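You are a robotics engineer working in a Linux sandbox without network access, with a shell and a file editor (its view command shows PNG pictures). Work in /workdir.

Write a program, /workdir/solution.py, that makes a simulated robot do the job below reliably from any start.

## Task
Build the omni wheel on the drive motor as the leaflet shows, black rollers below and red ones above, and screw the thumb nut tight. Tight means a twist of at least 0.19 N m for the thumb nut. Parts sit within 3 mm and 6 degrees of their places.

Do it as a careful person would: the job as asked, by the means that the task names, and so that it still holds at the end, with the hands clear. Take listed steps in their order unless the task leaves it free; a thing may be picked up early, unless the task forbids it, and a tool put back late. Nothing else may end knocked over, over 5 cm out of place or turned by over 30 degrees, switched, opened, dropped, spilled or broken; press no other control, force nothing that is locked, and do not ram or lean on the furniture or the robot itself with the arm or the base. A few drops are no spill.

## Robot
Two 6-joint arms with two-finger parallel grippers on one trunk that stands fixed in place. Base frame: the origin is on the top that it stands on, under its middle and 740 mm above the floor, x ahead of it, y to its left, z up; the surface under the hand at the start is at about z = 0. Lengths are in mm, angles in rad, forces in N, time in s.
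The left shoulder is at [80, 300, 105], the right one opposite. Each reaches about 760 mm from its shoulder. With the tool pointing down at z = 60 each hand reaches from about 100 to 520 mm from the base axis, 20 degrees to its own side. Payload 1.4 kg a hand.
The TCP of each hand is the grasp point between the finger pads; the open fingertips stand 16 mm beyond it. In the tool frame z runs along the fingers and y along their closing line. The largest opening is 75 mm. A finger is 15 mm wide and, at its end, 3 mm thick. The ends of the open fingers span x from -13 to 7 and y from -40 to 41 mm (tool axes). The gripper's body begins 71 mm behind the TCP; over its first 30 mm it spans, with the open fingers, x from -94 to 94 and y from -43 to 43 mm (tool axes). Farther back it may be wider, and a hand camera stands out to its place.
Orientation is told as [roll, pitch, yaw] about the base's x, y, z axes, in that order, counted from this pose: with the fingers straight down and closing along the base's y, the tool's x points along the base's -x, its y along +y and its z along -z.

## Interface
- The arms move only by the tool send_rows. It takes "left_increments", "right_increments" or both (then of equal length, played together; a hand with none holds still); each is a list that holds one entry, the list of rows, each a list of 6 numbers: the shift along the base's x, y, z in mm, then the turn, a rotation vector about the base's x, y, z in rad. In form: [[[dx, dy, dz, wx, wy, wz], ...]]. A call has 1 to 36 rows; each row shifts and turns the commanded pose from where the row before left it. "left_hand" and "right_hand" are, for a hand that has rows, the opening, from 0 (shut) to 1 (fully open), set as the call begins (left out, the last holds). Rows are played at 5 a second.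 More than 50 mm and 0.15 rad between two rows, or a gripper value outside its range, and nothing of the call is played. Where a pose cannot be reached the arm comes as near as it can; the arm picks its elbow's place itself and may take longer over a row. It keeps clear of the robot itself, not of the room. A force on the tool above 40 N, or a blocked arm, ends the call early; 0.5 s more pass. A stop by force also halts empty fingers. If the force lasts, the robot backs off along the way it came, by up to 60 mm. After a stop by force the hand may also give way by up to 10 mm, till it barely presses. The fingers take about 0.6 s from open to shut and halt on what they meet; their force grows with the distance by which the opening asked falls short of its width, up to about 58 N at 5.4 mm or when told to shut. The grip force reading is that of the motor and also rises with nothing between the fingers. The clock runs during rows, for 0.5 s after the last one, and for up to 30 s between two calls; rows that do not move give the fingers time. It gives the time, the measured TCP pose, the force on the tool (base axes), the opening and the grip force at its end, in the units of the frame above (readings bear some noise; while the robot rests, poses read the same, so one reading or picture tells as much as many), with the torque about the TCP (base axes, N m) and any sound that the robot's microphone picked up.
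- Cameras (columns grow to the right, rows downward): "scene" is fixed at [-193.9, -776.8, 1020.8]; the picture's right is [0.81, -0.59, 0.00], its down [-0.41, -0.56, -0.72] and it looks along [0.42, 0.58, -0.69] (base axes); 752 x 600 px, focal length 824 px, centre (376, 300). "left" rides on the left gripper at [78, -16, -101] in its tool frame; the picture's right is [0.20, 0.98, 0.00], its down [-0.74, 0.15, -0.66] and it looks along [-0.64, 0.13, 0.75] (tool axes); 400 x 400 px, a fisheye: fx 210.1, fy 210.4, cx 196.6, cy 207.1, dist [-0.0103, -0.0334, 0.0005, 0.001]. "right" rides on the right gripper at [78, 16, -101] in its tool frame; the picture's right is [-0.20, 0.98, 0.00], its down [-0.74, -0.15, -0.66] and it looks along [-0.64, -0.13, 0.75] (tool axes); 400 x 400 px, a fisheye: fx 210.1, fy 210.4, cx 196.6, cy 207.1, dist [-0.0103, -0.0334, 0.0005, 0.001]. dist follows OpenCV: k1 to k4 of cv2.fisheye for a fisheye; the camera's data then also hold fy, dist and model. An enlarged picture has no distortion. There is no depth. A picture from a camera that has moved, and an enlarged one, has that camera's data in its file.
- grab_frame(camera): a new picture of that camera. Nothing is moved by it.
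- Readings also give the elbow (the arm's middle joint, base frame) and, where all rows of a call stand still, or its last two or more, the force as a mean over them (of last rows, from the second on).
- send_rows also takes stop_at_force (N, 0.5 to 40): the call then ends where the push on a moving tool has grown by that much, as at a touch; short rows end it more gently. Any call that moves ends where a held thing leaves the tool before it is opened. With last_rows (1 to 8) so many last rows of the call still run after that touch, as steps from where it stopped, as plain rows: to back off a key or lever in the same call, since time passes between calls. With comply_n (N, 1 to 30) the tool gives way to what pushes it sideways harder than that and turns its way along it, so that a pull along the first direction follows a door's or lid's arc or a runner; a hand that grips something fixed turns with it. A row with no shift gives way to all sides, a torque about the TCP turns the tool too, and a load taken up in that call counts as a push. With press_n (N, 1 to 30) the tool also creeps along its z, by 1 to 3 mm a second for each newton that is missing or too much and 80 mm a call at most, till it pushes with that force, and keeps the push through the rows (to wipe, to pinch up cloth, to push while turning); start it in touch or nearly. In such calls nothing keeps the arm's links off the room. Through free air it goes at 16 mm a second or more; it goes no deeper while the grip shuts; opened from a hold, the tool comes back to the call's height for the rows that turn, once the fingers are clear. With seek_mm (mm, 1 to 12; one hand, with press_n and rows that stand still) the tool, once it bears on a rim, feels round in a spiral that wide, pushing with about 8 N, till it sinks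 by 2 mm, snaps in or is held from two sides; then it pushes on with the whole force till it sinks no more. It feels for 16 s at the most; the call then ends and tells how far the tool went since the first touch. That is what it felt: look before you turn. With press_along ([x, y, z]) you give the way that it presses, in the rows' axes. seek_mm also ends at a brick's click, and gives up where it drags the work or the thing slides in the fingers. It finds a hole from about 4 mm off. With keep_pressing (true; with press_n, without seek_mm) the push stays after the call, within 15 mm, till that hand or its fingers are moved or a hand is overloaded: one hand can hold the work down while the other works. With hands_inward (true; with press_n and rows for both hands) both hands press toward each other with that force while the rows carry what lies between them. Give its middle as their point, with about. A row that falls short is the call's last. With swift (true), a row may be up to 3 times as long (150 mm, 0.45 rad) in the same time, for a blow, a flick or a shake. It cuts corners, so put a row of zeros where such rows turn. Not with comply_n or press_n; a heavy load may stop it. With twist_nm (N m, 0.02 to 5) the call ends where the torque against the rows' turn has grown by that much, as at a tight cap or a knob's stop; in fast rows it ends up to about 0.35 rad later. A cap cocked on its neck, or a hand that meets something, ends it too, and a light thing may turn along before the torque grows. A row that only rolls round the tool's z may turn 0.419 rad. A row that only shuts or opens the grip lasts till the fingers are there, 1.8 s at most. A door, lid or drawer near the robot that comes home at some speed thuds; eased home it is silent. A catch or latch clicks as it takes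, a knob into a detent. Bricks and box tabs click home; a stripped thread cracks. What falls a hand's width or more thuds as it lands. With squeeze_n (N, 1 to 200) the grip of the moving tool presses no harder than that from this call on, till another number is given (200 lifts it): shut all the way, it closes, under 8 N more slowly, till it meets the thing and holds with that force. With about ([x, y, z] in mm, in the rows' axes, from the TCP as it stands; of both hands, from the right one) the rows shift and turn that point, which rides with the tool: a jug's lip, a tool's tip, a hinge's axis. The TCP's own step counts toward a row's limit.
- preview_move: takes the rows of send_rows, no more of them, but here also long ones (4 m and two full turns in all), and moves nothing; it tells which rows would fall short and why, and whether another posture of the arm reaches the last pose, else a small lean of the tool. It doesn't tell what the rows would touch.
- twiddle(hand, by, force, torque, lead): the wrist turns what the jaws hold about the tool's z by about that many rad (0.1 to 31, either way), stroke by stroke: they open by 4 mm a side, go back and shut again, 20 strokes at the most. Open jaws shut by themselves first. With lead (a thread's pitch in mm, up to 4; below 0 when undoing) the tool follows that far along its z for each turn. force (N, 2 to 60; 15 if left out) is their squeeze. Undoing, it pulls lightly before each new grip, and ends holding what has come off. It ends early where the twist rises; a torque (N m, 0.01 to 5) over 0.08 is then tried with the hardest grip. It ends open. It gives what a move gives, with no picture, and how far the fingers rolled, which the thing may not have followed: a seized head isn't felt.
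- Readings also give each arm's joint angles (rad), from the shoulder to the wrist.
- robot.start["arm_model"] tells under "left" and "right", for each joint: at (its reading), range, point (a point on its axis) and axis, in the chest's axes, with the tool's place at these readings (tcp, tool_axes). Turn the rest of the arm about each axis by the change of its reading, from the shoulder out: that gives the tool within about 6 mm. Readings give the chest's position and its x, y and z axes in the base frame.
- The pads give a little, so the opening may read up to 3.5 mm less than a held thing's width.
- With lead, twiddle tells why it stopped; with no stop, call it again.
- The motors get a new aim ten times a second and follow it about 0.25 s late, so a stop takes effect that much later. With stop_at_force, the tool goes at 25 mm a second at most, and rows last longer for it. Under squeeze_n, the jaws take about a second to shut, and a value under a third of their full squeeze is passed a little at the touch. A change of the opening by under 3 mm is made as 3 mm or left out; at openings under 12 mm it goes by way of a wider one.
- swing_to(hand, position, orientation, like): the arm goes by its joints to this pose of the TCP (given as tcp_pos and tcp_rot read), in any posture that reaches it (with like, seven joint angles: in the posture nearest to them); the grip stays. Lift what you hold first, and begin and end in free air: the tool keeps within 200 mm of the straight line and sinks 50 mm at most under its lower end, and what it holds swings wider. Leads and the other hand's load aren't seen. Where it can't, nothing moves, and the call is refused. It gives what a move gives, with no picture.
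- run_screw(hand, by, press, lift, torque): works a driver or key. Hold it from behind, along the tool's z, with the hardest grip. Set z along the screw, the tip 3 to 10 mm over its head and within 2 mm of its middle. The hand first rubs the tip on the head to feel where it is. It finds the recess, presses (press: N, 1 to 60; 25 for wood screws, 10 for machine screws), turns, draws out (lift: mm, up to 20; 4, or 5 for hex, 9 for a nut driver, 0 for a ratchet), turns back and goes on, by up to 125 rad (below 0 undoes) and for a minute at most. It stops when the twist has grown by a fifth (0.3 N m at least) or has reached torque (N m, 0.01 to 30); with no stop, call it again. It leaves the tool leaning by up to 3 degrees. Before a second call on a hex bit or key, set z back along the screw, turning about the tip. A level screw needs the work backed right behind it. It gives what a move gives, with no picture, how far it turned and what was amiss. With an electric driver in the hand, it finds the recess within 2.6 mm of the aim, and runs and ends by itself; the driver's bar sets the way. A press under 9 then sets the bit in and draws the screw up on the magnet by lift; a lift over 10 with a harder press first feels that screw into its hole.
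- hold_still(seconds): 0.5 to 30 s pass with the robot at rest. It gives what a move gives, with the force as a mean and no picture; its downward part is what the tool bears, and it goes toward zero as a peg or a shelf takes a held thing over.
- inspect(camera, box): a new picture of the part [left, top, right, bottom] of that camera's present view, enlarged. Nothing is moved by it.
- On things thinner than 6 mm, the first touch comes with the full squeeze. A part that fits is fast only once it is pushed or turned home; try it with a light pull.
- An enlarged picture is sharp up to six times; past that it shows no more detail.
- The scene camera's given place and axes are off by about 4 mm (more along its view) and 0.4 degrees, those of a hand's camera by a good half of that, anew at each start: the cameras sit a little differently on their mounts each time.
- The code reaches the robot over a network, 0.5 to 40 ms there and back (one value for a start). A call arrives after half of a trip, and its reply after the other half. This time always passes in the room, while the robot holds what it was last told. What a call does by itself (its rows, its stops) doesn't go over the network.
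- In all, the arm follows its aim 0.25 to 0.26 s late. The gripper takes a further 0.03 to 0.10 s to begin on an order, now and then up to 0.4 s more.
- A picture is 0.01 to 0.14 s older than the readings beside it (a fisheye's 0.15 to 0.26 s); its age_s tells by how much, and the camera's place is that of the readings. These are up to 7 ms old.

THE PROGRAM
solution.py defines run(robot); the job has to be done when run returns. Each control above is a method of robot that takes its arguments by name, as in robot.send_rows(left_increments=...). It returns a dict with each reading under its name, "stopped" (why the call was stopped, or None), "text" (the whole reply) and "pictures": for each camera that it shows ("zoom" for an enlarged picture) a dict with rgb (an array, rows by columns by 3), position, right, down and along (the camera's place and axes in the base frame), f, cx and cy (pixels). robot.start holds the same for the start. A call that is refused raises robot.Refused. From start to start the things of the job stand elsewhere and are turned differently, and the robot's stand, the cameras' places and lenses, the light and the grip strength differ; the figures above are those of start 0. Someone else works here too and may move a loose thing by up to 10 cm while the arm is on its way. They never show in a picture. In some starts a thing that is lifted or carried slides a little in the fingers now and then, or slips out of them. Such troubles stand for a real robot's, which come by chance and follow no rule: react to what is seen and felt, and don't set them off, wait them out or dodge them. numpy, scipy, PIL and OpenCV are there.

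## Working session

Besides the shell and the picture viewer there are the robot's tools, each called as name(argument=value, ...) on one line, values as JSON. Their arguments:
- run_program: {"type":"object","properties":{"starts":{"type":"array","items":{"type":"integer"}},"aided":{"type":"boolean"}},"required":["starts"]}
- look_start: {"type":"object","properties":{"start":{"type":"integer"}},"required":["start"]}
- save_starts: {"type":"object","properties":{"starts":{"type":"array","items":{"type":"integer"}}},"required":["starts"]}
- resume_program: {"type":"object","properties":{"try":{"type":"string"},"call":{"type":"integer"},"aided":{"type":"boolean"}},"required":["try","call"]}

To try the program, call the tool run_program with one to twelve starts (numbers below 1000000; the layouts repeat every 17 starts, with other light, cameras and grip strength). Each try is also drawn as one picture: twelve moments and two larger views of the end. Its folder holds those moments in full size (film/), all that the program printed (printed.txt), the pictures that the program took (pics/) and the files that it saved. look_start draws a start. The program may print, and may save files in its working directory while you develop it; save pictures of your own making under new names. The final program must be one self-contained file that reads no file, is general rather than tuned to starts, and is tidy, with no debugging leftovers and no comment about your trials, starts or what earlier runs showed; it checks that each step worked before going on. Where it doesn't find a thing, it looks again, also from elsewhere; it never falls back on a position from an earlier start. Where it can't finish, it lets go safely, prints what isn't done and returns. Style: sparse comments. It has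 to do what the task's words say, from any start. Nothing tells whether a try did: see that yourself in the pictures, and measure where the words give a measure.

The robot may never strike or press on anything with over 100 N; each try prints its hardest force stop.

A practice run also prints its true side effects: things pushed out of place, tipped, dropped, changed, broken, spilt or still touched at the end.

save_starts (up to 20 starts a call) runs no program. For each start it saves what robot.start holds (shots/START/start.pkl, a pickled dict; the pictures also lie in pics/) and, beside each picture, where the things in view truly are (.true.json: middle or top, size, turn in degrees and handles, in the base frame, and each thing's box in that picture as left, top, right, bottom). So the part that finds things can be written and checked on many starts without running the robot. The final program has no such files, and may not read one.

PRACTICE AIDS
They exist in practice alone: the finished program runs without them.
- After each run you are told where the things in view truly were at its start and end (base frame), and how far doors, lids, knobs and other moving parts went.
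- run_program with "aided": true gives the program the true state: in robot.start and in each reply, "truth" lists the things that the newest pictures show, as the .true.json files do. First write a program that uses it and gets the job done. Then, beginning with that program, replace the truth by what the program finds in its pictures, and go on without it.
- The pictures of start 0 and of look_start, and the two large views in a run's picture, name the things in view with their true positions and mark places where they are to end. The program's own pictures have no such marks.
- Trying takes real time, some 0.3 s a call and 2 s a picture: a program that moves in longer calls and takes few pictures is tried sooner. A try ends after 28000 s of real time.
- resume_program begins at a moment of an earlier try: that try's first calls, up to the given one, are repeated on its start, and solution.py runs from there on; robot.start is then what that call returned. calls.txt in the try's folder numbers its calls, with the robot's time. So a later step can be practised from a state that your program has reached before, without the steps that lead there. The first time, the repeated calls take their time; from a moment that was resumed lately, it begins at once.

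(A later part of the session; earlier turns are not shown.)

```bash
cd /workdir/dev; cat src/a_base.py src/b_shapes.py src/c_fit.py
```

```text
"""Builds the omni wheel on the drive motor: white plate, black rollers, blue plate, red rollers, yellow plate, nut."""
import functools
import itertools

import cv2
import numpy as np
from scipy import ndimage
from scipy.spatial import ConvexHull, cKDTree
from scipy.spatial.transform import Rotation

DEG = np.pi / 180
UP = np.array([0.0, 0.0, 1.0])
DOWN = np.diag([-1.0, 1.0, -1.0])


# ---------------------------------------------------------------- poses

def unit(v):
    v = np.asarray(v, float)
    return v / np.maximum(np.linalg.norm(v, axis=-1, keepdims=True), 1e-12)


def rot(v):
    return cv2.Rodrigues(np.array(v, float))[0]


def rotvec(R):
    return Rotation.from_matrix(R).as_rotvec()


def pose(p=(0, 0, 0), R=None):
    T = np.eye(4)
    T[:3, 3] = p
    if R is not None:
        T[:3, :3] = R
    return T


def upright(p, yaw=0.0):
    return pose(p, rot([0, 0, yaw]))


def inv(T):
    return pose(-T[:3, :3].T @ T[:3, 3], T[:3, :3].T)


def apply(T, P):
    return np.asarray(P, float) @ T[:3, :3].T + T[:3, 3]


def shifted(T, d):
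    return pose(T[:3, 3] + d, T[:3, :3])


def nudged(T, x):
    return pose(T[:3, 3] + x[:3], rot(x[3:]) @ T[:3, :3])


def offset(A, B):
    """The shift and the turn that lead from pose B to pose A."""
    return np.r_[A[:3, 3] - B[:3, 3], rotvec(A[:3, :3] @ B[:3, :3].T)]


def yaw_of(T):
    return np.arctan2(T[1, 0] - T[0, 1], T[0, 0] + T[1, 1])


def tilt_of(T):
    return np.arccos(np.clip(T[2, 2], -1, 1))


def wrap(a, period=2 * np.pi):
    return (a + period / 2) % period - period / 2


def turn_between(a, b):
    axis = np.cross(a, b)
    return rot(unit(axis) * np.arctan2(np.linalg.norm(axis), np.dot(a, b)))


def norm(v):
    return np.linalg.norm(v, axis=-1)


# ---------------------------------------------------------------- shapes

class Solid:
    """A convex piece, with its outward planes and its edges cut into short lengths."""

    def __init__(self, points, colour=None, drawn=True):
        points = np.asarray(points, float)
        hull = ConvexHull(points)
        self.colour, self.points = colour, points[hull.vertices]
        self.planes = np.unique(hull.equations.round(5), axis=0)
        self.middle = (points.min(0) + points.max(0)) / 2
        self.radius = norm(points - self.middle).max()
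        self.triangles = points[hull.simplices]
        self.edges = []
        if not drawn:
            return
        normals = hull.equations[:, :3]
        for i, (corners, others) in enumerate(zip(hull.simplices, hull.neighbors)):
            for k, j in enumerate(others):
                if j > i and normals[i] @ normals[j] < 0.99999:
                    a, b = points[np.delete(corners, k)]
                    n = int(np.ceil(norm(b - a) / 2.0))
                    self.edges += [[a + (b - a) * (m + 0.5) / n, (b - a) / n, normals[i], normals[j]]
                                   for m in range(n)]

    def outside(self, P):
        """How far points lie outside (a lower bound), negative within."""
        return (P @ self.planes[:, :3].T + self.planes[:, 3]).max(-1)

    def blocks(self, eye, P):
        ray = P - eye
        t = np.clip((ray @ (self.middle - eye)) / (ray * ray).sum(1), 0, 1)
        near = np.flatnonzero(norm(eye + t[:, None] * ray - self.middle) < self.radius)
        hit = np.zeros(len(P), bool)
        slope = ray[near] @ self.planes[:, :3].T
        slope[np.abs(slope) < 1e-9] = 1e-9
        t = -(self.planes[:, :3] @ eye + self.planes[:, 3]) / slope
        enter = np.where(slope < 0, t, 0).max(1, initial=0)
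        hit[near] = enter < np.where(slope > 0, t, 1).min(1, initial=1)
        return hit


class Shape:
    """A union of convex pieces; only the edges that lie on its surface are kept."""

    def __init__(self, solids):
        self.solids = solids
        edges = np.array([e for s in solids for e in s.edges]).reshape(-1, 4, 3)
        colour = np.array([s.colour for s in solids for _ in s.edges], object)
        p, n1, n2 = edges[:, 0], edges[:, 2], edges[:, 3]
        split = unit(n1 - n2)
        a, b = (self.outside(p + 0.25 * unit(n + k * split)) < 0 for n, k in ((n1, 3), (n2, -3)))
        a, b = a | (self.outside(p + 0.2 * (n1 - 0.5 * n2)) < 0), b | (self.outside(p + 0.2 * (n2 - 0.5 * n1)) < 0)
        sharp = (n1 * n2).sum(1) < 0.85
        keep = (self.outside(p + 0.1 * unit(n1 + n2)) > 0) & ~(sharp & (a | b))
        self.p, self.t, self.n1, self.n2 = edges[keep].transpose(1, 0, 2)
        self.sharp, self.colour = sharp[keep], colour[keep]
        self.points = np.concatenate([s.points for s in solids])

    def outside(self, P):
        return np.min([s.outside(P) for s in self.solids], 0)

    def blocks(self, eye, P):
        return np.any([s.blocks(eye, P) for s in self.solids], 0)

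    @functools.lru_cache(None)
    def skin(self, step):
        """Points about a step apart on the surface."""
        found = []
        for corners in np.concatenate([s.triangles for s in self.solids]):
            n = int(norm(corners - np.roll(corners, 1, 0)).max() / step * 1.3) + 1
            i, j = np.triu_indices(n + 1)
            found.append(np.c_[i, j - i, n - j] @ corners / n)
        P = np.concatenate(found)
        return P[np.unique((P / step).round().astype(int), axis=0, return_index=True)[1]]


def ring(r, z, n=40):
    a = np.arange(n) * 2 * np.pi / n
    return np.c_[r * np.cos(a), r * np.sin(a), np.full(n, z)]


def lathe(profile, n=40):
    return np.concatenate([ring(r, z, n) for r, z in profile])


def prism(outline, z0, z1, yaw=0.0):
    return apply(upright([0, 0, 0], yaw), [[x, y, z] for x, y in outline for z in (z0, z1)])


def box(x0, x1, y0, y1, z0, z1):
    return np.array(list(itertools.product((x0, x1), (y0, y1), (z0, z1))), float)


def rounded_box(hx, hy, z0, z1, r):
    a = np.linspace(0, np.pi / 2, 5)
    cap = np.array([[np.cos(u) * np.cos(v), np.sin(u) * np.cos(v), np.sin(v)] for u in a for v in a])
    corner = r * np.unique(cap.round(9), axis=0) + [hx - r, hy - r, (z1 - z0) / 2 - r]
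    return np.concatenate([corner * s for s in box(-1, 1, -1, 1, -1, 1)]) + [0, 0, (z0 + z1) / 2]


HOLE, HUB, SEAT_RADIUS = 8.3, 17.0, 46.0
QUARTERS = np.arange(4) * np.pi / 2


def hub(z0, z1, colour):
    a = np.linspace(-np.pi / 4, np.pi / 4, 11)
    outline = [(HOLE, -HOLE), (HOLE, HOLE)] + list(zip(HUB * np.cos(a), HUB * np.sin(a)))
    return [Solid(prism(outline, z0, z1, q), colour) for q in QUARTERS]


def star(z0, z1, yaw, colour, notched):
    """Four arms with wedge-shaped heads; at yaw 0 they lie on the diagonals."""
    rim = [(52.4, 21), (52.4, 26.5), (48.5, 33.9), (41, 41), (21, 21)]
    spoke = [(13, -6.5), (13, 6.5), (38, 6.5), (38, -6.5)]
    pieces = []
    for q in QUARTERS + yaw:
        pieces.append(prism(spoke, z0, z1, q + np.pi / 4))
        for flip in (1, -1):
            half = [prism(rim, z0, z1 - 6 if notched else z1)]
            if notched:
                half += [prism([(51.6, 27.7), (48.5, 33.9), (41, 41), (27.7, 27.7)], z1 - 6, z1),
                         np.r_[prism([(21, 21), (41.3, 21), (41.3, 27.7), (27.7, 27.7)], z1 - 6, z1),
                               box(42, 43, 21, 27.7, z1 - 6, z1 - 1.8)],
                         np.r_[box(50.6, 52.4, 21, 26.5, z1 - 6, z1), box(49, 50, 21, 26.5, z1 - 6, z1 - 1.8)]]
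            pieces += [apply(upright([0, 0, 0], q), h if flip > 0 else h[:, [1, 0, 2]]) for h in half]
    return [Solid(p, colour) for p in pieces]


def roller(colour):
    x = np.linspace(-20, 20, 11)
    barrel = lathe(zip(np.sqrt(60 ** 2 - x ** 2) - SEAT_RADIUS, x), 32)
    pin = lathe([(2.1, -26.5), (2.5, -26.1), (2.5, 26.1), (2.1, 26.5)], 16)
    return Shape([Solid(barrel[:, [2, 0, 1]], colour), Solid(pin[:, [2, 0, 1]], "steel")])


COLLAR_TOP, SQUARE_TOP, SHAFT_TOP = 80.0, 126.5, 143.0


def motor():
    square = np.r_[box(-8, 8, -8, 8, 79, 123.8), box(-5.9, 5.9, -5.9, 5.9, SQUARE_TOP, SQUARE_TOP)]
    return Shape([Solid(rounded_box(64.8, 59.8, 0, 12.4, 2), "grey"),
                  Solid(rounded_box(29, 29, 9, 56, 2.8), "black"),
                  Solid(rounded_box(30.2, 30.2, 49.3, 66, 5), "steel"),
                  Solid(lathe([(16.8, 63), (16.8, 79.3)]), "steel"),
                  Solid(square, "steel"),
                  Solid(lathe([(4.7, SQUARE_TOP), (4.7, 140), (4, SHAFT_TOP)], 24), "steel")])


def nut():
    a = np.linspace(0, np.pi / 4, 6)
    wedge = [(r * np.cos(u), r * np.sin(u)) for r, angles in ((17.8, a), (5.6, a[[0, -1]])) for u in angles]
    return Shape([Solid(prism(wedge, 4, 16, k * np.pi / 4), "brass") for k in range(8)])


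def rack():
    posts = [box(x + e - 2.5, x + e + 2.5, y - 7, y + 7, 4, 26) for x, y in RACK_SEATS for e in (-24, 24)]
    return Shape([Solid(box(-85, 85, -98, 98, 0, 4), "grey")] + [Solid(p, "grey", False) for p in posts])


def finger():
    """The finger on the +y side with the hand shut, in the tool's frame."""
    cuts = [np.r_[box(x0, x1, y0, y0 + 0.8, z, z), box(x0 + 0.9, x1 - 1.1, y1, y1, z, z)] for z, x0, x1, y0, y1 in (
        (16, -5.4, 5, 0, 2.9), (14.8, -6.4, 6, 0, 3.2), (0.6, -19.2, 6.7, 0, 5.1), (-20, -36, 8.1, 1.1, 8.9),
        (-32, -50, 9.5, 1.3, 14), (-48, -88, 11, 1.5, 21), (-58, -94, 12, 1.5, 22))]
    return Shape([Solid(np.r_[a, b], "black", a[0, 2] > 0) for a, b in zip(cuts, cuts[1:])])


def palm():
    return Shape([Solid(p, None, False) for p in (box(-94, 6, -43, 43, -90, -68), box(-94, -30, -25, 25, -68, -58),
                                                  lathe([(32, -90), (32, -200)], 12) - [44, 0, 0])])


def fittings():
    """The hand camera on its bracket, and the box opposite."""
    bracket = np.r_[box(70, 85, -24, 24, -125, -110), box(-20, -5, -8, 8, -175, -160)]
    return Shape([Solid(p, None, False) for p in (box(61, 95, -33, 33, -125, -85), bracket,
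                                                  box(-112, -70, -20, 20, -135, -90))])


RACK_SEATS = list(itertools.product((-45, 45), (-75, -25, 25, 75)))
FINGER, PALM, FITTINGS = finger(), palm(), fittings()
SHAPES = {
    "white": Shape(hub(0, 12, "white") + star(0, 12, 0, "white", True)),
    "blue": Shape(hub(0, 28, "blue") + star(0, 7, 0, "blue", False) + star(16, 28, np.pi / 4, "blue", True)),
    "yellow": Shape(hub(0, 7, "yellow") + star(0, 7, np.pi / 4, "yellow", False)),
    "black": roller("black"),
    "red": roller("red"),
    "nut": nut(),
    "motor": motor(),
    "rack": rack(),
    "block": Shape([Solid(lathe([(30, 0), (30, 14)]), "wood")]),
    "leaflet": Shape([Solid([(x, y, z) for x in (-210, 210) for y, z in ((-97, 0), (45, 268), (97, 0))], "white")]),
    "mast": Shape([Solid(lathe([(52, 0), (52, 65)], 12), None, False),
                   Solid(np.r_[ring(24, 60, 8), ring(24, 540, 8) - [165, 0, 0]], None, False)]),
}


# ---------------------------------------------------------------- pictures and model fitting

def ramp(x, a, b):
    return np.clip((x - a) / (b - a), 0, 1)


def tint_of(rgb):
    """The camera's colour cast and brightness, from the green table top."""
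    level = np.log(rgb[::3, ::3].reshape(-1, 3) + 8.0)
    red, green, blue = level.T
    table = (2 * green - red - blue > 0.2) & (green > np.maximum(red, blue) + 0.04) & (green > 3.9)
    return np.median(level[table], 0) + [0.16, 0, 0.13] if table.sum() > 50 else np.full(3, 5.0)


def likeness(rgb, tint, name):
    """How well pixels suit a colour, from 0 to 1."""
    level = np.log(rgb + 8.0) - tint
    u, w, bright = level[..., 0] - level[..., 1], level[..., 2] - level[..., 1], level.max(-1)
    if name == "blue":
        return ramp(w - u, 0.25, 0.5) * ramp(w, 0.1, 0.25)
    if name in ("yellow", "brass"):
        return ramp(w, -0.42, -0.62) * ramp(u, 0.65, 0.45) * ramp(u, -0.05, 0.08)
    if name == "red":
        return ramp(u, 0.4, 0.7) * ramp(w, -0.5, -0.3)
    if name == "wood":
        return ramp(np.hypot(u - 0.22, w + 0.32), 0.24, 0.14) * ramp(bright, -0.5, -0.2)
    if name == "green":
        return ramp(u + w, -0.12, -0.22) * ramp(np.abs(u - w), 0.3, 0.18)
    if name == "black":
        return ramp(bright, -0.45, -0.75) * ramp(np.hypot(u, w), 0.3, 0.18)
    if name == "steel":
        return ramp(np.hypot(u, w), 0.4, 0.25)
    neutral = ramp(np.hypot(u, w), 0.18, 0.1)
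    return neutral * ramp(bright, -0.25, 0.15) if name == "white" else neutral


class View:
    """A picture with its camera; T takes the camera's axes (right, down, along) into the base frame."""

    def __init__(self, data, tint=None, T=None):
        self.rgb = np.ascontiguousarray(data["rgb"])
        self.tint = tint_of(self.rgb) if tint is None else tint
        axes = np.array([data["right"], data["down"], data["along"]], float).T
        self.T = pose(data["position"], rot(rotvec(axes))) if T is None else T
        self.f = np.array([data["f"], data.get("fy", data["f"])], float)
        self.c = np.array([data["cx"], data["cy"]], float) - 0.5
        self.k = np.array(data["dist"], float) if data.get("model") == "fisheye" else None
        self.size = np.array(self.rgb.shape[1::-1])
        self.smooth = cv2.GaussianBlur(self.rgb.astype(np.float32), (0, 0), 0.7)

    @property
    def eye(self):
        return self.T[:3, 3]

    def project(self, P):
        d = (np.asarray(P, float) - self.eye) @ self.T[:3, :3]
        if self.k is None:
            return d[..., :2] / np.maximum(d[..., 2:], 1e-3) * self.f + self.c
        r = np.maximum(norm(d[..., :2]), 1e-9)
        a = np.minimum(np.arctan2(r, d[..., 2]), 1.4)
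        a = a * np.polyval(np.r_[self.k[::-1], 1], a * a)
        return d[..., :2] * (a / r)[..., None] * self.f + self.c

    def rays(self, uv):
        d = (np.asarray(uv, float) - self.c) / self.f
        if self.k is not None:
            r = np.maximum(norm(d), 1e-9)
            a = np.minimum(r, 1.2)
            for _ in range(6):
                a = np.minimum(r / np.polyval(np.r_[self.k[::-1], 1], a * a), 1.4)
            d = d * (np.tan(a) / r)[..., None]
        return unit(np.concatenate([d, np.ones_like(d[..., :1])], -1)) @ self.T[:3, :3].T

    def on_level(self, uv, z):
        d = self.rays(uv)
        return self.eye + d * ((z - self.eye[2]) / np.minimum(d[..., 2], -1e-3))[..., None]

    def inside(self, uv, margin=2):
        ok = ((uv >= margin) & (uv <= self.size - 1 - margin)).all(-1)
        return ok if self.k is None else ok & (norm(uv - self.c) < 1.02 * self.f[0] - margin)

    def sample(self, uv):
        flat = np.clip(uv, -9, 9999).reshape(-1, uv.shape[-2], 2).astype(np.float32)
        out = cv2.remap(self.smooth, flat, None, cv2.INTER_LINEAR, borderMode=cv2.BORDER_REPLICATE)
        return out.reshape(uv.shape[:-1] + (3,))

    def shows(self, P, colour):
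        """How well the picture suits a colour at these points; 0 outside it."""
        uv = self.project(P)
        return likeness(self.sample(uv), self.tint, colour) * self.inside(uv)


def visible_edges(view, items, blockers=(), limit=500):
    """Points on the visible edges of the (shape, pose) items: place, direction, outward side, outline, colour."""
    found = []
    for shape, T in items:
        eye = apply(inv(T), view.eye)
        to_eye = unit(eye - shape.p)
        f1, f2 = (to_eye * shape.n1).sum(1), (to_eye * shape.n2).sum(1)
        outline = f1 * f2 < 0
        k = outline | (shape.sharp & (f1 > 0.08) & (f2 > 0.08))
        R = T[:3, :3]
        found.append((apply(T, shape.p[k]), shape.t[k] @ R.T, unit(shape.n1[k] + shape.n2[k]) @ R.T,
                      outline[k], shape.colour[k]))
    p, t, out, outline, colour = (np.concatenate(x) for x in zip(*found))
    uv = view.project(p)
    length = np.minimum(norm(view.project(p + t) - uv), 50) * view.inside(uv, 3)
    step = max(length.sum() / (2 * limit), 2.0)
    k = np.flatnonzero(np.diff(np.floor(np.cumsum(length) / step), prepend=0) > 0)
    for shape, T in list(items) + list(blockers):
        if len(k):
            k = k[~shape.blocks(apply(inv(T), view.eye), apply(inv(T), p[k] + 0.15 * out[k]))]
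    return p[k], unit(t[k]), out[k], outline[k], colour[k]


class Probe:
    """Search lines across the model's edges in one view, with the picture's edge strength along them."""

    def __init__(self, view, items, blockers, reach, limit):
        self.view = view
        self.p, t, out, self.outline, self.colour = visible_edges(view, items, blockers, limit)
        if len(self.p) < 4:
            self.p = self.p[:0]
            return
        self.uv = view.project(self.p)
        along = unit(view.project(self.p + 0.1 * t) - self.uv)
        n = np.c_[-along[:, 1], along[:, 0]]
        self.n = n * np.where(((view.project(self.p + 0.1 * out) - self.uv) * n).sum(1) < 0, -1, 1)[:, None]
        steps = np.arange(-reach - 3, reach + 4)
        line = self.uv[:, None] + steps[None, :, None] * self.n[:, None]
        rgb = sum(view.sample(line + s * along[:, None]) for s in (-1.3, 0, 1.3)) / 3
        level = np.log(rgb + 14)
        change = level[:, 2:] - level[:, :-2]
        grey = change.mean(2, keepdims=True)
        slope = np.sqrt(grey[..., 0] ** 2 + 2 * ((change - grey) ** 2).sum(2))
        left, mid, right = slope[:, 1:-3], slope[:, 2:-2], slope[:, 3:-1]
        peak = (mid > left) & (mid >= right) & view.inside(line[:, 3:-3])
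        self.at = steps[3:-3] + np.clip(0.5 * (left - right) / np.minimum(left - 2 * mid + right, -1e-9), -0.5, 0.5)
        height = mid - 0.5 * np.minimum(slope[:, :-4], slope[:, 4:])
        self.strength = peak * np.clip((height - 0.025) / 0.09, 0, 1)
        for name in set(self.colour):
            k = self.colour == name
            like = likeness(rgb[k], view.tint, name)
            inner = np.maximum(like[:, :-6], like[:, 1:-5])
            outer = np.minimum(like[:, 5:-1], like[:, 6:])
            if name == "white":
                inner = np.maximum(inner, 0.6 * likeness(rgb[k], view.tint, "grey")[:, 1:-5])
            self.strength[k] *= inner * np.where(self.outline[k, None], 1 - 0.5 * outer, 0.2 + 0.5 * outer)

    def match(self, points, sigma):
        """For each line: how far along it the likely edge lies from the point, and how sure that is."""
        gap = self.at - ((self.view.project(points) - self.uv) * self.n).sum(1)[:, None]
        w = self.strength * np.exp(-0.5 * (gap / sigma) ** 2)
        total = w.sum(1)
        return (w * gap).sum(1) / (total + 1e-9), total / (total + 0.25)


class Fit:
    def __init__(self, T, score, count):
        self.T, self.score, self.count = T, score, count
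        self.merit = score * min(count / 40, 1)


def fit(views, parts, T, prior=None, blockers=(), reaches=(16, 8, 4), limit=400):
    """Moves the rigid set of (shape, pose) parts from pose T till its edges lie on those of the pictures.

    prior is (pose, 6 x 6 information matrix) for shift and turn in the frame of the fit.
    """
    home, stiffness = prior or (T, np.diag([1 / 30.0 ** 2] * 3 + [1 / 0.3 ** 2] * 3))
    score, count = 0.0, 0
    for reach in reaches:
        probes = [Probe(v, [(s, T @ L) for s, L in parts], blockers, reach, limit) for v in views]
        probes = [(p, apply(inv(T), p.p)) for p in probes if len(p.p)]
        if not probes:
            return Fit(T, 0.0, 0)
        for sigma in np.maximum(reach * np.array([0.55, 0.45, 0.35, 0.27, 0.2, 0.2]), 0.8):
            H, g = stiffness.copy(), stiffness @ offset(home, T)
            for probe, local in probes:
                P = apply(T, local)
                gap, w = probe.match(P, sigma)
                uv = probe.view.project(P)
                J = np.stack([((probe.view.project(P + 0.05 * e) - uv) * probe.n).sum(1) / 0.05 for e in np.eye(3)], 1)
                J = np.c_[J, np.cross(P - T[:3, 3], J)]
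                w = w / (10 * sigma ** 2)
                H += J.T @ (J * w[:, None])
                g += J.T @ (w * gap)
            T = nudged(T, np.linalg.solve(H, g))
        sure = np.concatenate([probe.match(apply(T, local), 1.0)[1] for probe, local in probes])
        score, count = sure.mean() / 0.8, len(sure)
    return Fit(T, score, count)



# ---------------------------------------------------------------- searching a picture

CELL = 2.5
SEARCH = {  # colour, height of the outline over the table, over the part's origin, yaws to try
    "white": ("white", 15, 10, np.arange(0, 90, 7.5)),
    "blue": ("blue", 26, 22, np.arange(0, 90, 7.5)),
    "yellow": ("yellow", 19, 6, np.arange(0, 90, 7.5)),
    "black": ("black", 21, 0, np.arange(0, 180, 15)),
    "red": ("red", 21, 0, np.arange(0, 180, 15)),
    "nut": ("brass", 11, 11, [0]),
    "block": ("wood", 12, 12, [0]),
    "motor": ("grey", 6, 6, np.arange(0, 180, 7.5)),
}


@functools.lru_cache(None)
def stencils(name):
    """The thing's outline from above at each yaw: positive within, negative in a band around it."""
    shape, made = SHAPES[name], []
    n = int(norm(shape.points[:, :2]).max() / CELL) + 7
    for yaw in SEARCH[name][3]:
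        mask = np.zeros((2 * n + 1, 2 * n + 1), np.uint8)
        for solid in shape.solids:
            if solid.colour != "steel":
                xy = apply(upright([0, 0, 0], yaw * DEG), solid.points)[:, 1::-1] / CELL + n
                cv2.fillConvexPoly(mask, cv2.convexHull((16 * xy).round().astype(np.int32)), 1, shift=4)
        within, around = ndimage.distance_transform_edt(mask), ndimage.distance_transform_edt(1 - mask)
        within, around = (within > 1) & (within < 9), (around > 1) & (around < 6)
        made.append((within / within.sum() - around / around.sum()).astype(np.float32))
    return made


def hunt(view, name, middle=(300, 0), reach=650, count=4):
    """Rough poses at which the picture, laid out on the table, looks like the thing; the best first."""
    colour, z, lift, yaws = SEARCH[name]
    steps = np.arange(-reach - 90, reach + 90, CELL)
    P = np.stack(np.meshgrid(middle[0] + steps, middle[1] + steps, [z], indexing="ij"), -1)[:, :, 0]
    like = view.shows(P, colour)
    if name == "motor":
        like = np.maximum(like, 0.6) * (1 - view.shows(P, "green"))
    scores = np.array([cv2.filter2D(like.astype(np.float32), -1, k) for k in stencils(name)])
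    best = scores.max(0) * (norm(P[..., :2] - middle[:2]) < reach)
    peaks = np.argwhere((best == ndimage.maximum_filter(best, 13)) & (best > 0.2))
    peaks = sorted(map(tuple, peaks), key=lambda ij: -best[ij])[:count]
    return [upright(P[i, j] - lift * UP, yaws[scores[:, i, j].argmax()] * DEG) for i, j in peaks]


def spread(mm, degrees):
    """An information matrix for a pose that is known to about so much."""
    return np.diag(1 / np.r_[np.broadcast_to(mm, 3), np.broadcast_to(degrees, 3) * DEG] ** 2)


def scattered(T, rings, step=11.0):
    return [shifted(T, d) for k in range(rings + 1) for d in ring(k * step, 0, max(6 * k, 1))]


def lookalikes(name, T, riders=()):
    angles = {"blue": (0, 22.5, 45, 67.5), "motor": (0, 90, 180, 270) if riders else (0, 90),
              "red": (0, 40, -40), "black": (0, 40, -40)}
    return [T @ upright([0, 0, 0], a * DEG) for a in angles.get(name, [0])]


def lock_on(view, name, starts, blockers=(), riders=()):
    """Fits a thing from each of some rough poses, and gives the best fit."""
    pivot = pose(90 * UP * (name == "motor"))
    parts = [(s, inv(pivot) @ L) for s, L in [(SHAPES[name], np.eye(4)), *riders]]
    here = (starts[0] @ pivot)[:3, 3]
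    wide = np.clip(9 * norm(view.project(here + view.T[:3, 0]) - view.project(here)), 4, 24)
    reaches = np.geomspace(wide, 3, 3).round().astype(int)
    far = norm(here - view.eye) > 550
    known = spread([15, 15, 6 if far else 12], [8, 8, 20] if name in PLATES or not far else [1, 1, 20])
    best = max((fit([view], parts, T @ pivot, (T @ pivot, known), blockers, reaches, 150) for T in starts),
               key=lambda f: f.merit)
    best = fit([view], parts, best.T, (shifted(best.T, (here[2] - best.T[2, 3]) * UP), known), blockers, reaches[1:])
    best.T = best.T @ inv(pivot)
    return best
```

```bash
cd /workdir/dev; cat src/d_kin.py src/e_robot.py src/f_plan.py
```

```text
# ---------------------------------------------------------------- kinematics

def turns(axis, angles):
    return Rotation.from_rotvec(np.outer(angles, np.eye(3)[axis])).as_matrix()


class Chain:
    """One arm: base yaw, three pitch joints, wrist yaw and roll. Works on arrays of postures and poses."""

    def __init__(self, model, chest):
        self.used = [i for i, axis in enumerate(model["axis"]) if np.any(axis)]
        self.low, self.high = np.array(model["range"])[self.used].T
        self.zero = np.array([0, 0, 0, 0, np.pi / 2, 0])
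        points, axes, T = [], [], chest
        for k, straight in zip(self.used, self.zero):
            p, a = np.array(model["point"][k]), unit(model["axis"][k])
            points.append(apply(T, p))
            axes.append(T[:3, :3] @ a)
            R = rot(a * (straight - model["at"][k]))
            T = T @ pose(p - R @ p, R)
        self.sign = np.sign(np.array(axes)[range(6), [2, 1, 1, 1, 0, 2]])
        self.foot = points[0] * [1, 1, 0]
        wrist = np.array([points[5][0], points[5][1], points[4][2]])
        self.links = np.diff([self.foot, points[1], points[2], points[3], wrist, apply(T, model["tcp"])], axis=0)

    def frames(self, q):
        """The tool's poses and the places of shoulder, elbow, wrist joint, wrist centre and TCP."""
        a = (np.atleast_2d(q) - self.zero) * self.sign
        stages = [turns(2, a[:, 0])]
        for k in (1, 2, 3):
            stages.append(stages[-1] @ turns(1, a[:, k]))
        stages.append(stages[-1] @ turns(0, a[:, 4]) @ turns(2, a[:, 5]))
        points = self.foot + np.cumsum([R @ link for R, link in zip(stages, self.links)], 0).swapaxes(0, 1)
        T = np.tile(np.eye(4), (len(a), 1, 1))
        T[:, :3, :3], T[:, :3, 3] = stages[-1], points[:, -1]
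        return (T, points) if np.ndim(q) == 2 else (T[0], points[0])

    def forward(self, q):
        return self.frames(q)[0]

    def solve(self, poses):
        """Joint angles, without regard to the limits; a pose out of reach gets a stretched elbow."""
        T = np.reshape(poses, (-1, 4, 4))
        w = T[:, :3, 3] - T[:, :3, :3] @ self.links[4] - self.foot
        heading = np.arctan2(w[:, 1], w[:, 0])
        M = turns(2, -heading) @ T[:, :3, :3]
        pitch = wrap(np.arctan2(M[:, 0, 2], M[:, 2, 2]) - 2) + 2
        shoulder, upper, fore, last = (complex(z, x) for x, _, z in self.links[:4])
        d = w[:, 2] + 1j * norm(w[:, :2]) - shoulder - last * np.exp(1j * pitch)
        bend = np.arccos(np.clip((abs(d) ** 2 - abs(upper) ** 2 - abs(fore) ** 2) / (2 * abs(upper * fore)), -1, 1))
        elbow = bend - np.angle(fore / upper)
        lift = np.angle(d / (upper + fore * np.exp(1j * elbow)))
        a = np.c_[heading, lift, elbow, pitch - lift - elbow, -np.arcsin(np.clip(M[:, 1, 2], -1, 1)),
                  np.arctan2(M[:, 1, 0], M[:, 1, 1])]
        q = a * self.sign + self.zero
        return q if np.ndim(poses) == 3 else q[0]

    def slack(self, q):
        """The least room to a joint limit, or to an elbow that is all but stretched."""
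        return np.minimum(np.minimum(q - self.low, self.high - q).min(-1), (q[..., 2] - 0.5) / 2)


# ---------------------------------------------------------------- the robot

class Setback(Exception):
    """A step did not go as meant; the work is looked over and the step begun anew."""


class Camera:
    def __init__(self, robot, name):
        self.robot, self.name = robot, name
        self.lens = View(robot.start["pictures"][name])
        self.first = View(robot.start["pictures"][name])
        self.fix = np.eye(4)

    def view(self, data):
        view = View(data, self.lens.tint)
        view.T = view.T @ self.fix
        return view

    def whole(self):
        return self.view(self.robot.grab_frame(camera=self.name)["pictures"][self.name])

    def zoom(self, P, margin=6.0):
        """An enlarged picture that holds the points, with a margin in mm."""
        lens = self.lens
        d = apply(inv(lens.T), P)
        flat = np.clip(d[:, :2] / np.maximum(d[:, 2:], 1), -1.1, 1.1)
        middle = (flat.min(0) + flat.max(0)) / 2
        half = max(np.ptp(flat, axis=0).max() / 2 + margin / max(d[:, 2].mean(), 60), 0.08 * lens.size[1] / lens.f[0])
        (u0, v0), (u1, v1) = lens.project(apply(lens.T, [[*middle - [half, 0], 1], [*middle + [half, 0], 1]]))
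        tall = 8 if lens.k is not None else half * lens.f[0]
        corners = np.clip([u0, (v0 + v1) / 2 - tall, u1, (v0 + v1) / 2 + tall], 0, np.tile(lens.size, 2))
        if (corners[2:] - corners[:2]).min() < 12:
            return self.whole()
        return self.view(self.robot.inspect(camera=self.name, box=[int(c) for c in corners.round()])["pictures"]["zoom"])


LAG = np.array([7, 19, 18, 18, 15, 18]) * 1e-3
SAG = np.array([0, 1, 4, 1, 0, 0]) * 1e-3
MIRROR = np.diag([1.0, -1.0, 1.0, 1.0])


def hand_parts(T, gap):
    side = pose([0, gap / 2, 0])
    return [(FINGER, T @ side), (FINGER, T @ MIRROR @ side), (PALM, T)]


def hand_points(gap, fine=True):
    P = FINGER.skin(8)
    if fine:
        P = np.r_[P, FINGER.skin(2)[FINGER.skin(2)[:, 2] > -5], FINGER.skin(3)[FINGER.skin(3)[:, 0] > -40]]
    P = P + [0, gap / 2, 0]
    return np.r_[P, P * [1, -1, 1], PALM.skin(10 if fine else 20), FITTINGS.skin(15)]


class Arm:
    """Drives one arm by its joints, allowing for the lag that friction causes in each of them."""

    def __init__(self, robot, side):
        self.robot, self.side, self.camera = robot, side, Camera(robot, side)
        chest = pose(robot.start["chest position"], np.array(robot.start["chest axes"], float).T)
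        self.chain = Chain(robot.start["arm_model"][side], chest)
        self.mount = np.eye(4)
        self.read(robot.start)
        self.mount = inv(self.T) @ self.camera.first.T
        self.aim = self.T
        self.read(robot.start)

    def read(self, reply):
        R = Rotation.from_euler("xyz", reply[self.side + "_tcp_rot"]).as_matrix() @ DOWN
        self.T = pose(reply[self.side + "_tcp_pos"], R)
        self.q = self.chain.solve(self.T)
        self.gap = reply[self.side + "_finger_gap"]
        self.reply = reply
        self.camera.lens.T = self.T @ self.mount

    def parts(self):
        return hand_parts(self.T, self.gap)

    def calibrate(self):
        """Finds where the camera truly sits, from where it sees the open fingertips."""
        fingers = hand_parts(np.eye(4), self.gap)[:2]
        tips = np.concatenate([apply(self.T @ L, FINGER.points[FINGER.points[:, 2] > -10]) for _, L in fingers])
        found = fit([self.camera.zoom(tips, 9)], fingers, self.T, (self.T, spread(4, 0.1)), (), (24, 12, 6, 4))
        if found.score > 0.5:
            mount = inv(found.T) @ self.T @ self.mount
            self.camera.fix = self.camera.fix @ inv(self.mount) @ mount
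            self.mount = mount
            self.read(self.reply)
        return found.score > 0.5

    def play(self, postures, gap=None, **options):
        rows = []
        for T in self.chain.forward(np.clip(np.array(postures) - SAG, self.chain.low + 0.004, self.chain.high - 0.004)):
            d = offset(T, self.aim)
            n = int(max(norm(d[:3]) / 48, norm(d[3:]) / 0.145)) + 1
            rows += [(d / n).tolist()] * n
            self.aim = T
        if gap is not None:
            options[self.side + "_hand"] = float(np.clip(gap / 75, 0, 1))
        for k in range(0, len(rows), 36):
            self.read(self.robot.send_rows(**{self.side + "_increments": [rows[k:k + 36]]}, **options))
            if self.reply["stopped"]:
                self.aim = self.T
                raise Setback(self.reply["stopped"])

    def follow(self, path, step=30.0, gap=None, extra=0.0, wait=0, **options):
        """Goes through the postures, then takes the push off the joints so that they stay where they are."""
        postures = [self.q] * wait
        for a, b in zip([self.q, *path], path):
            d = offset(*self.chain.forward(np.array([b, a])))
            n = int(max(norm(d[:3]), 250 * norm(d[3:]), 250 * np.abs(b - a).max()) / step) + 1
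            push = (LAG + extra) * np.clip((b - a) / 0.002, -1, 1)
            postures += list(np.linspace(a, b, n + 1)[1:] + push)
        self.play(postures + [postures[-1]] * 2 + [path[-1]] * 2, gap, **options)

    def eased(self, T, room=0.04):
        """The posture for a pose, with the tool leaning outward as far as the wrist needs it."""
        side = np.cross(unit((T[:3, 3] - self.chain.foot) * [1, 1, 0]), UP)
        q = self.chain.solve(np.array([nudged(T, np.r_[0, 0, 0, side * a]) for a in np.arange(0, 1.2, 0.02)]))
        slack = self.chain.slack(q)
        return q[np.argmax(np.minimum(slack, room))]

    def line(self, T, start=None):
        """Postures along the straight way to a pose."""
        start = self.T if start is None else start
        d = offset(T, start)
        n = int(max(norm(d[:3]), 100 * norm(d[3:])) / 25) + 1
        return [self.eased(nudged(start, d * (k + 1) / n)) for k in range(n)]

    def glide(self, T, step=15.0, gap=None):
        self.follow(self.line(T), step, gap)

    def grip(self, gap, rows=5, **options):
        self.play([self.q] * rows, gap, **options)

    def raised(self, q, dz):
        """The posture with the TCP so much higher, by the shoulder alone."""
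        shoulder, *_, tcp = self.chain.frames(q)[1]
        d = tcp - shoulder
        return q - np.eye(6)[1] * (np.arcsin(np.clip((d[2] + dz) / norm(d), -1, 1)) - np.arcsin(d[2] / norm(d)))

    def wrist_steps(self, point, moves):
        """Turns of the three wrist joints that shift a point of the tool along x and y and turn it about z."""
        local = pose(apply(inv(self.T), point))
        here, *moved = self.chain.forward(self.q + 1e-3 * np.eye(7, 6, -1)[[0, 4, 5, 6]]) @ local
        J = np.array([offset(T, here)[[0, 1, 5]] for T in moved]) / 1e-3
        return np.asarray(moves) @ np.linalg.inv(J) @ np.eye(6)[3:]

    def trim(self, point, shift, turn=0.0):
        """A fine move of a point of the tool: sideways by the wrist, up or down by the shoulder."""
        q = self.q + self.wrist_steps(point, [shift[0], shift[1], turn])
        rise = shift[2] + point[2] - apply(self.chain.forward(q) @ inv(self.T), point)[2]
        self.follow([self.raised(q, rise) if abs(rise) > 1.2 else q])

    def sink(self, depth, push=0.0):
        self.follow([self.raised(self.q, -depth)], 7, extra=push)

    def rock(self, point, depth, sway, twist, push=0.015):
        """Bears down lightly while the wrist sways and twists, so that the held part feels its way in."""
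        t = np.arange(31) * np.pi / 5
        size = np.minimum(t / np.pi, 1) * np.minimum(t[::-1] / np.pi, 1)
        steps = self.wrist_steps(point, np.c_[sway * np.cos(t), sway * np.sin(t), twist * np.sin(0.7 * t)] * size[:, None])
        steps += LAG * np.clip(np.gradient(steps, axis=0) / 0.001, -1, 1)
        down = self.raised(self.q, -depth) + np.eye(6)[1] * (LAG[1] + push)
        self.play([*(down + steps), down, down])


# ---------------------------------------------------------------- planning

PLATES = {"white": (80.0, 12.0, 0.0), "blue": (92.0, 28.0, np.pi / 4), "yellow": (120.0, 7.0, np.pi / 4)}
ROLLERS = {"black": "white", "red": "blue"}
PIN_DEPTH, NUT_SEAT, PITCH = 3.5, 127.0, 1.5


def seats(plate):
    """The rollers' places in a plate, in its own frame."""
    _, thick, gaps = PLATES[plate]
    return [upright([0, 0, 0], gaps + q) @ upright([SEAT_RADIUS, 0, thick - PIN_DEPTH], np.pi / 2) for q in QUARTERS]


def turned(axis, angle):
    return pose(R=rot(np.eye(3)[axis] * angle))


def pinch(pitch, depth):
    """The pitched tool with its lowest corner so deep under the origin, and the fingers centred at that level."""
    R = rot([0, -pitch, 0]) @ DOWN
    P = FINGER.skin(1)[FINGER.skin(1)[:, 2] > -8] @ R.T
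    level = P[:, 2].min() + depth
    x = P[P[:, 2] < level, 0]
    return pose([-(x.min() + x.max()) / 2, 0, -level], R)


@functools.lru_cache(None)
def grips(name):
    """The ways to hold a part, as (cost, tool in the part's frame), and the turns that leave the part the same."""
    if name in PLATES:
        _, thick, gaps = PLATES[name]
        ways = [(((a - 15) / 20) ** 2, upright([0, 0, thick], gaps) @ pinch(a * DEG, min(thick - 1, 10)))
                for a in range(0, 56, 5)]
        return ways, [(0.0, turned(2, q)) for q in QUARTERS]
    if name == "nut":
        ways = [(((a - 10) / 20) ** 2, pose([0, 0, 16]) @ pinch(a * DEG, 11)) for a in range(0, 56, 5)]
        return ways, [(0.0, turned(2, a * DEG)) for a in range(0, 360, 15)]
    ways = [(((a - 8) / 22) ** 2 + (x / 5) ** 2, pose([x, 0, 0], rot([0, -a * DEG, 0]) @ DOWN) @ pose([2, 0, -10]))
            for a in range(-25, 51, 5) for x in (0, -5, 5)]
    return ways, [((a / 22) ** 2, turned(2, flip) @ turned(0, a * DEG)) for a in range(-35, 36, 5) for flip in (0, np.pi)]


class Thing:
    def __init__(self, name, T):
        self.name, self.shape, self.T = name, SHAPES[name], T

    @property
    def place(self):
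        return self.T[:3, 3]

    @property
    def part(self):
        return self.shape, self.T


class Room:
    """How much room the hand has among some (shape, pose) parts near a spot."""

    def __init__(self, parts, spot):
        large = [SHAPES[name] for name in ("leaflet", "mast")]
        near = [apply(T, s.skin(2)) for s, T in parts if s not in large and norm(T[:2, 3] - spot[:2]) < 260]
        far = [apply(T, s.skin(12)) for s, T in parts if s in large]
        self.near, self.far = (cKDTree(np.concatenate(P + [[[0, 0, -999]]]), balanced_tree=False) for P in (near, far))

    def around(self, T, gap):
        P = apply(T, hand_points(gap))
        rough = apply(T, hand_points(gap, False))
        return min(self.near.query(P, distance_upper_bound=4)[0].min(), P[:, 2].min() + 4,
                   self.far.query(rough, distance_upper_bound=28)[0].min() / 7, 4.0)


def best_hold(arm, X, tool, turns_, room, gap, rises=(0,), bound=np.inf):
    """The cheapest of the alike tool poses at a part's pose X: (cost, the turn chosen)."""
    poses = np.array([X @ S @ tool for _, S in turns_])
    slack = np.min([arm.chain.slack(arm.chain.solve(pose(z * UP) @ poses)) for z in rises], 0)
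    costs = np.array([c for c, _ in turns_]) + (np.maximum(0.22 - slack, 0) / 0.11) ** 2
    best = bound, None
    for i in np.argsort(costs):
        if costs[i] >= best[0]:
            break
        if slack[i] > 0.03:
            free = room.around(poses[i], gap)
            cost = costs[i] + ((4 - free) / 1.1) ** 2
            if free > 0.8 and cost < best[0]:
                best = cost, turns_[i][1]
    return best


def best_sweep(arm, M, tool, room, gap):
    """The longest clockwise stroke at the nut: (cost, the turn at which it begins, its angle)."""
    yaws = np.arange(0, 720, 5) * DEG
    poses = np.array([M @ upright(NUT_SEAT * UP, a) @ tool for a in yaws[:72]])
    ok = np.min([arm.chain.slack(arm.chain.solve(pose(z * UP) @ poses)) for z in (0, 16)], 0) > 0.09
    ok[ok] = [room.around(T, gap) > 1.5 for T in poses[ok]]
    run = list(itertools.accumulate(np.tile(ok, 2), lambda n, good: (n + 1) * good, initial=0))[1:]
    angle = min(5 * (max(run) - 1), 130)
    if angle < 45:
        return np.inf, None, 0.0
    return 3 * (130 / angle - 1), turned(2, yaws[np.argmax(run)] - (5 * (max(run) - 1) - angle) / 2 * DEG), angle * DEG


def route(arm, goal, parts, load=None):
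    """Postures that lead to the goal, over or around the parts."""
    chain = arm.chain
    tree = cKDTree(np.concatenate([apply(T, s.skin(8)) for s, T in parts]))
    body = hand_points(arm.gap, False)[::2]
    if load is not None:
        body = np.r_[body, apply(load[1], load[0].skin(10))]

    def room(q):
        T, joints = chain.frames(q)
        hand = np.einsum("nij,pj->npi", T[:, :3, :3], body) + T[:, None, :3, 3]
        links = np.concatenate([np.linspace(joints[:, k], joints[:, k + 1], 7, axis=1) for k in range(3)], 1)[:, 3:]
        return np.min([tree.query(hand, distance_upper_bound=35)[0].min(1), hand[..., 2].min(1) + 10,
                       tree.query(links, distance_upper_bound=80)[0].min(1) - 45, np.full(len(q), 35)], 0)

    def over(q, z, radius):
        T = chain.forward(q)
        out = (T[:3, 3] - chain.foot) * [1, 1, 0]
        return arm.eased(shifted(T, max(z - T[2, 3], 0) * UP - unit(out) * max(norm(out) - radius, 0)))

    @functools.lru_cache(None)
    def leg(a, b):
        q = np.linspace(a, b, int(np.abs(np.subtract(a, b)).max() / 0.04) + 2)
        tcp, free = chain.forward(q)[:, :3, 3], room(q)
        steps = norm(np.diff(tcp, axis=0)) + 40 * norm(np.diff(q, axis=0))
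        return steps @ (1 + ((35 - free[1:]) / 7) ** 2 + 500 * (free[1:] < least))

    least = min(8, 0.8 * room(np.array([arm.q, goal])).min())
    stops = [[tuple(over(q, z, r)) for z, r in itertools.product((0, 110, 200, 280, 360), (900, 260, 160))
              if z > 150 or r > 500] for q in (arm.q, goal)]
    ways = [(tuple(arm.q), a, b, tuple(goal)) for k, a in enumerate(stops[0]) for b in (stops[1][0], stops[1][k])]
    ways += [(tuple(arm.q), tuple(arm.q), b, tuple(goal)) for b in stops[1]]
    way = min(ways, key=lambda w: sum(leg(a, b) for a, b in zip(w, w[1:])))
    if sum(leg(a, b) for a, b in zip(way, way[1:])) > 15000:
        raise Setback("no free way for the " + arm.side + " arm")
    return [np.array(b) for a, b in zip(way, way[1:]) if np.abs(np.subtract(a, b)).max() > 0.002] or [goal]
```

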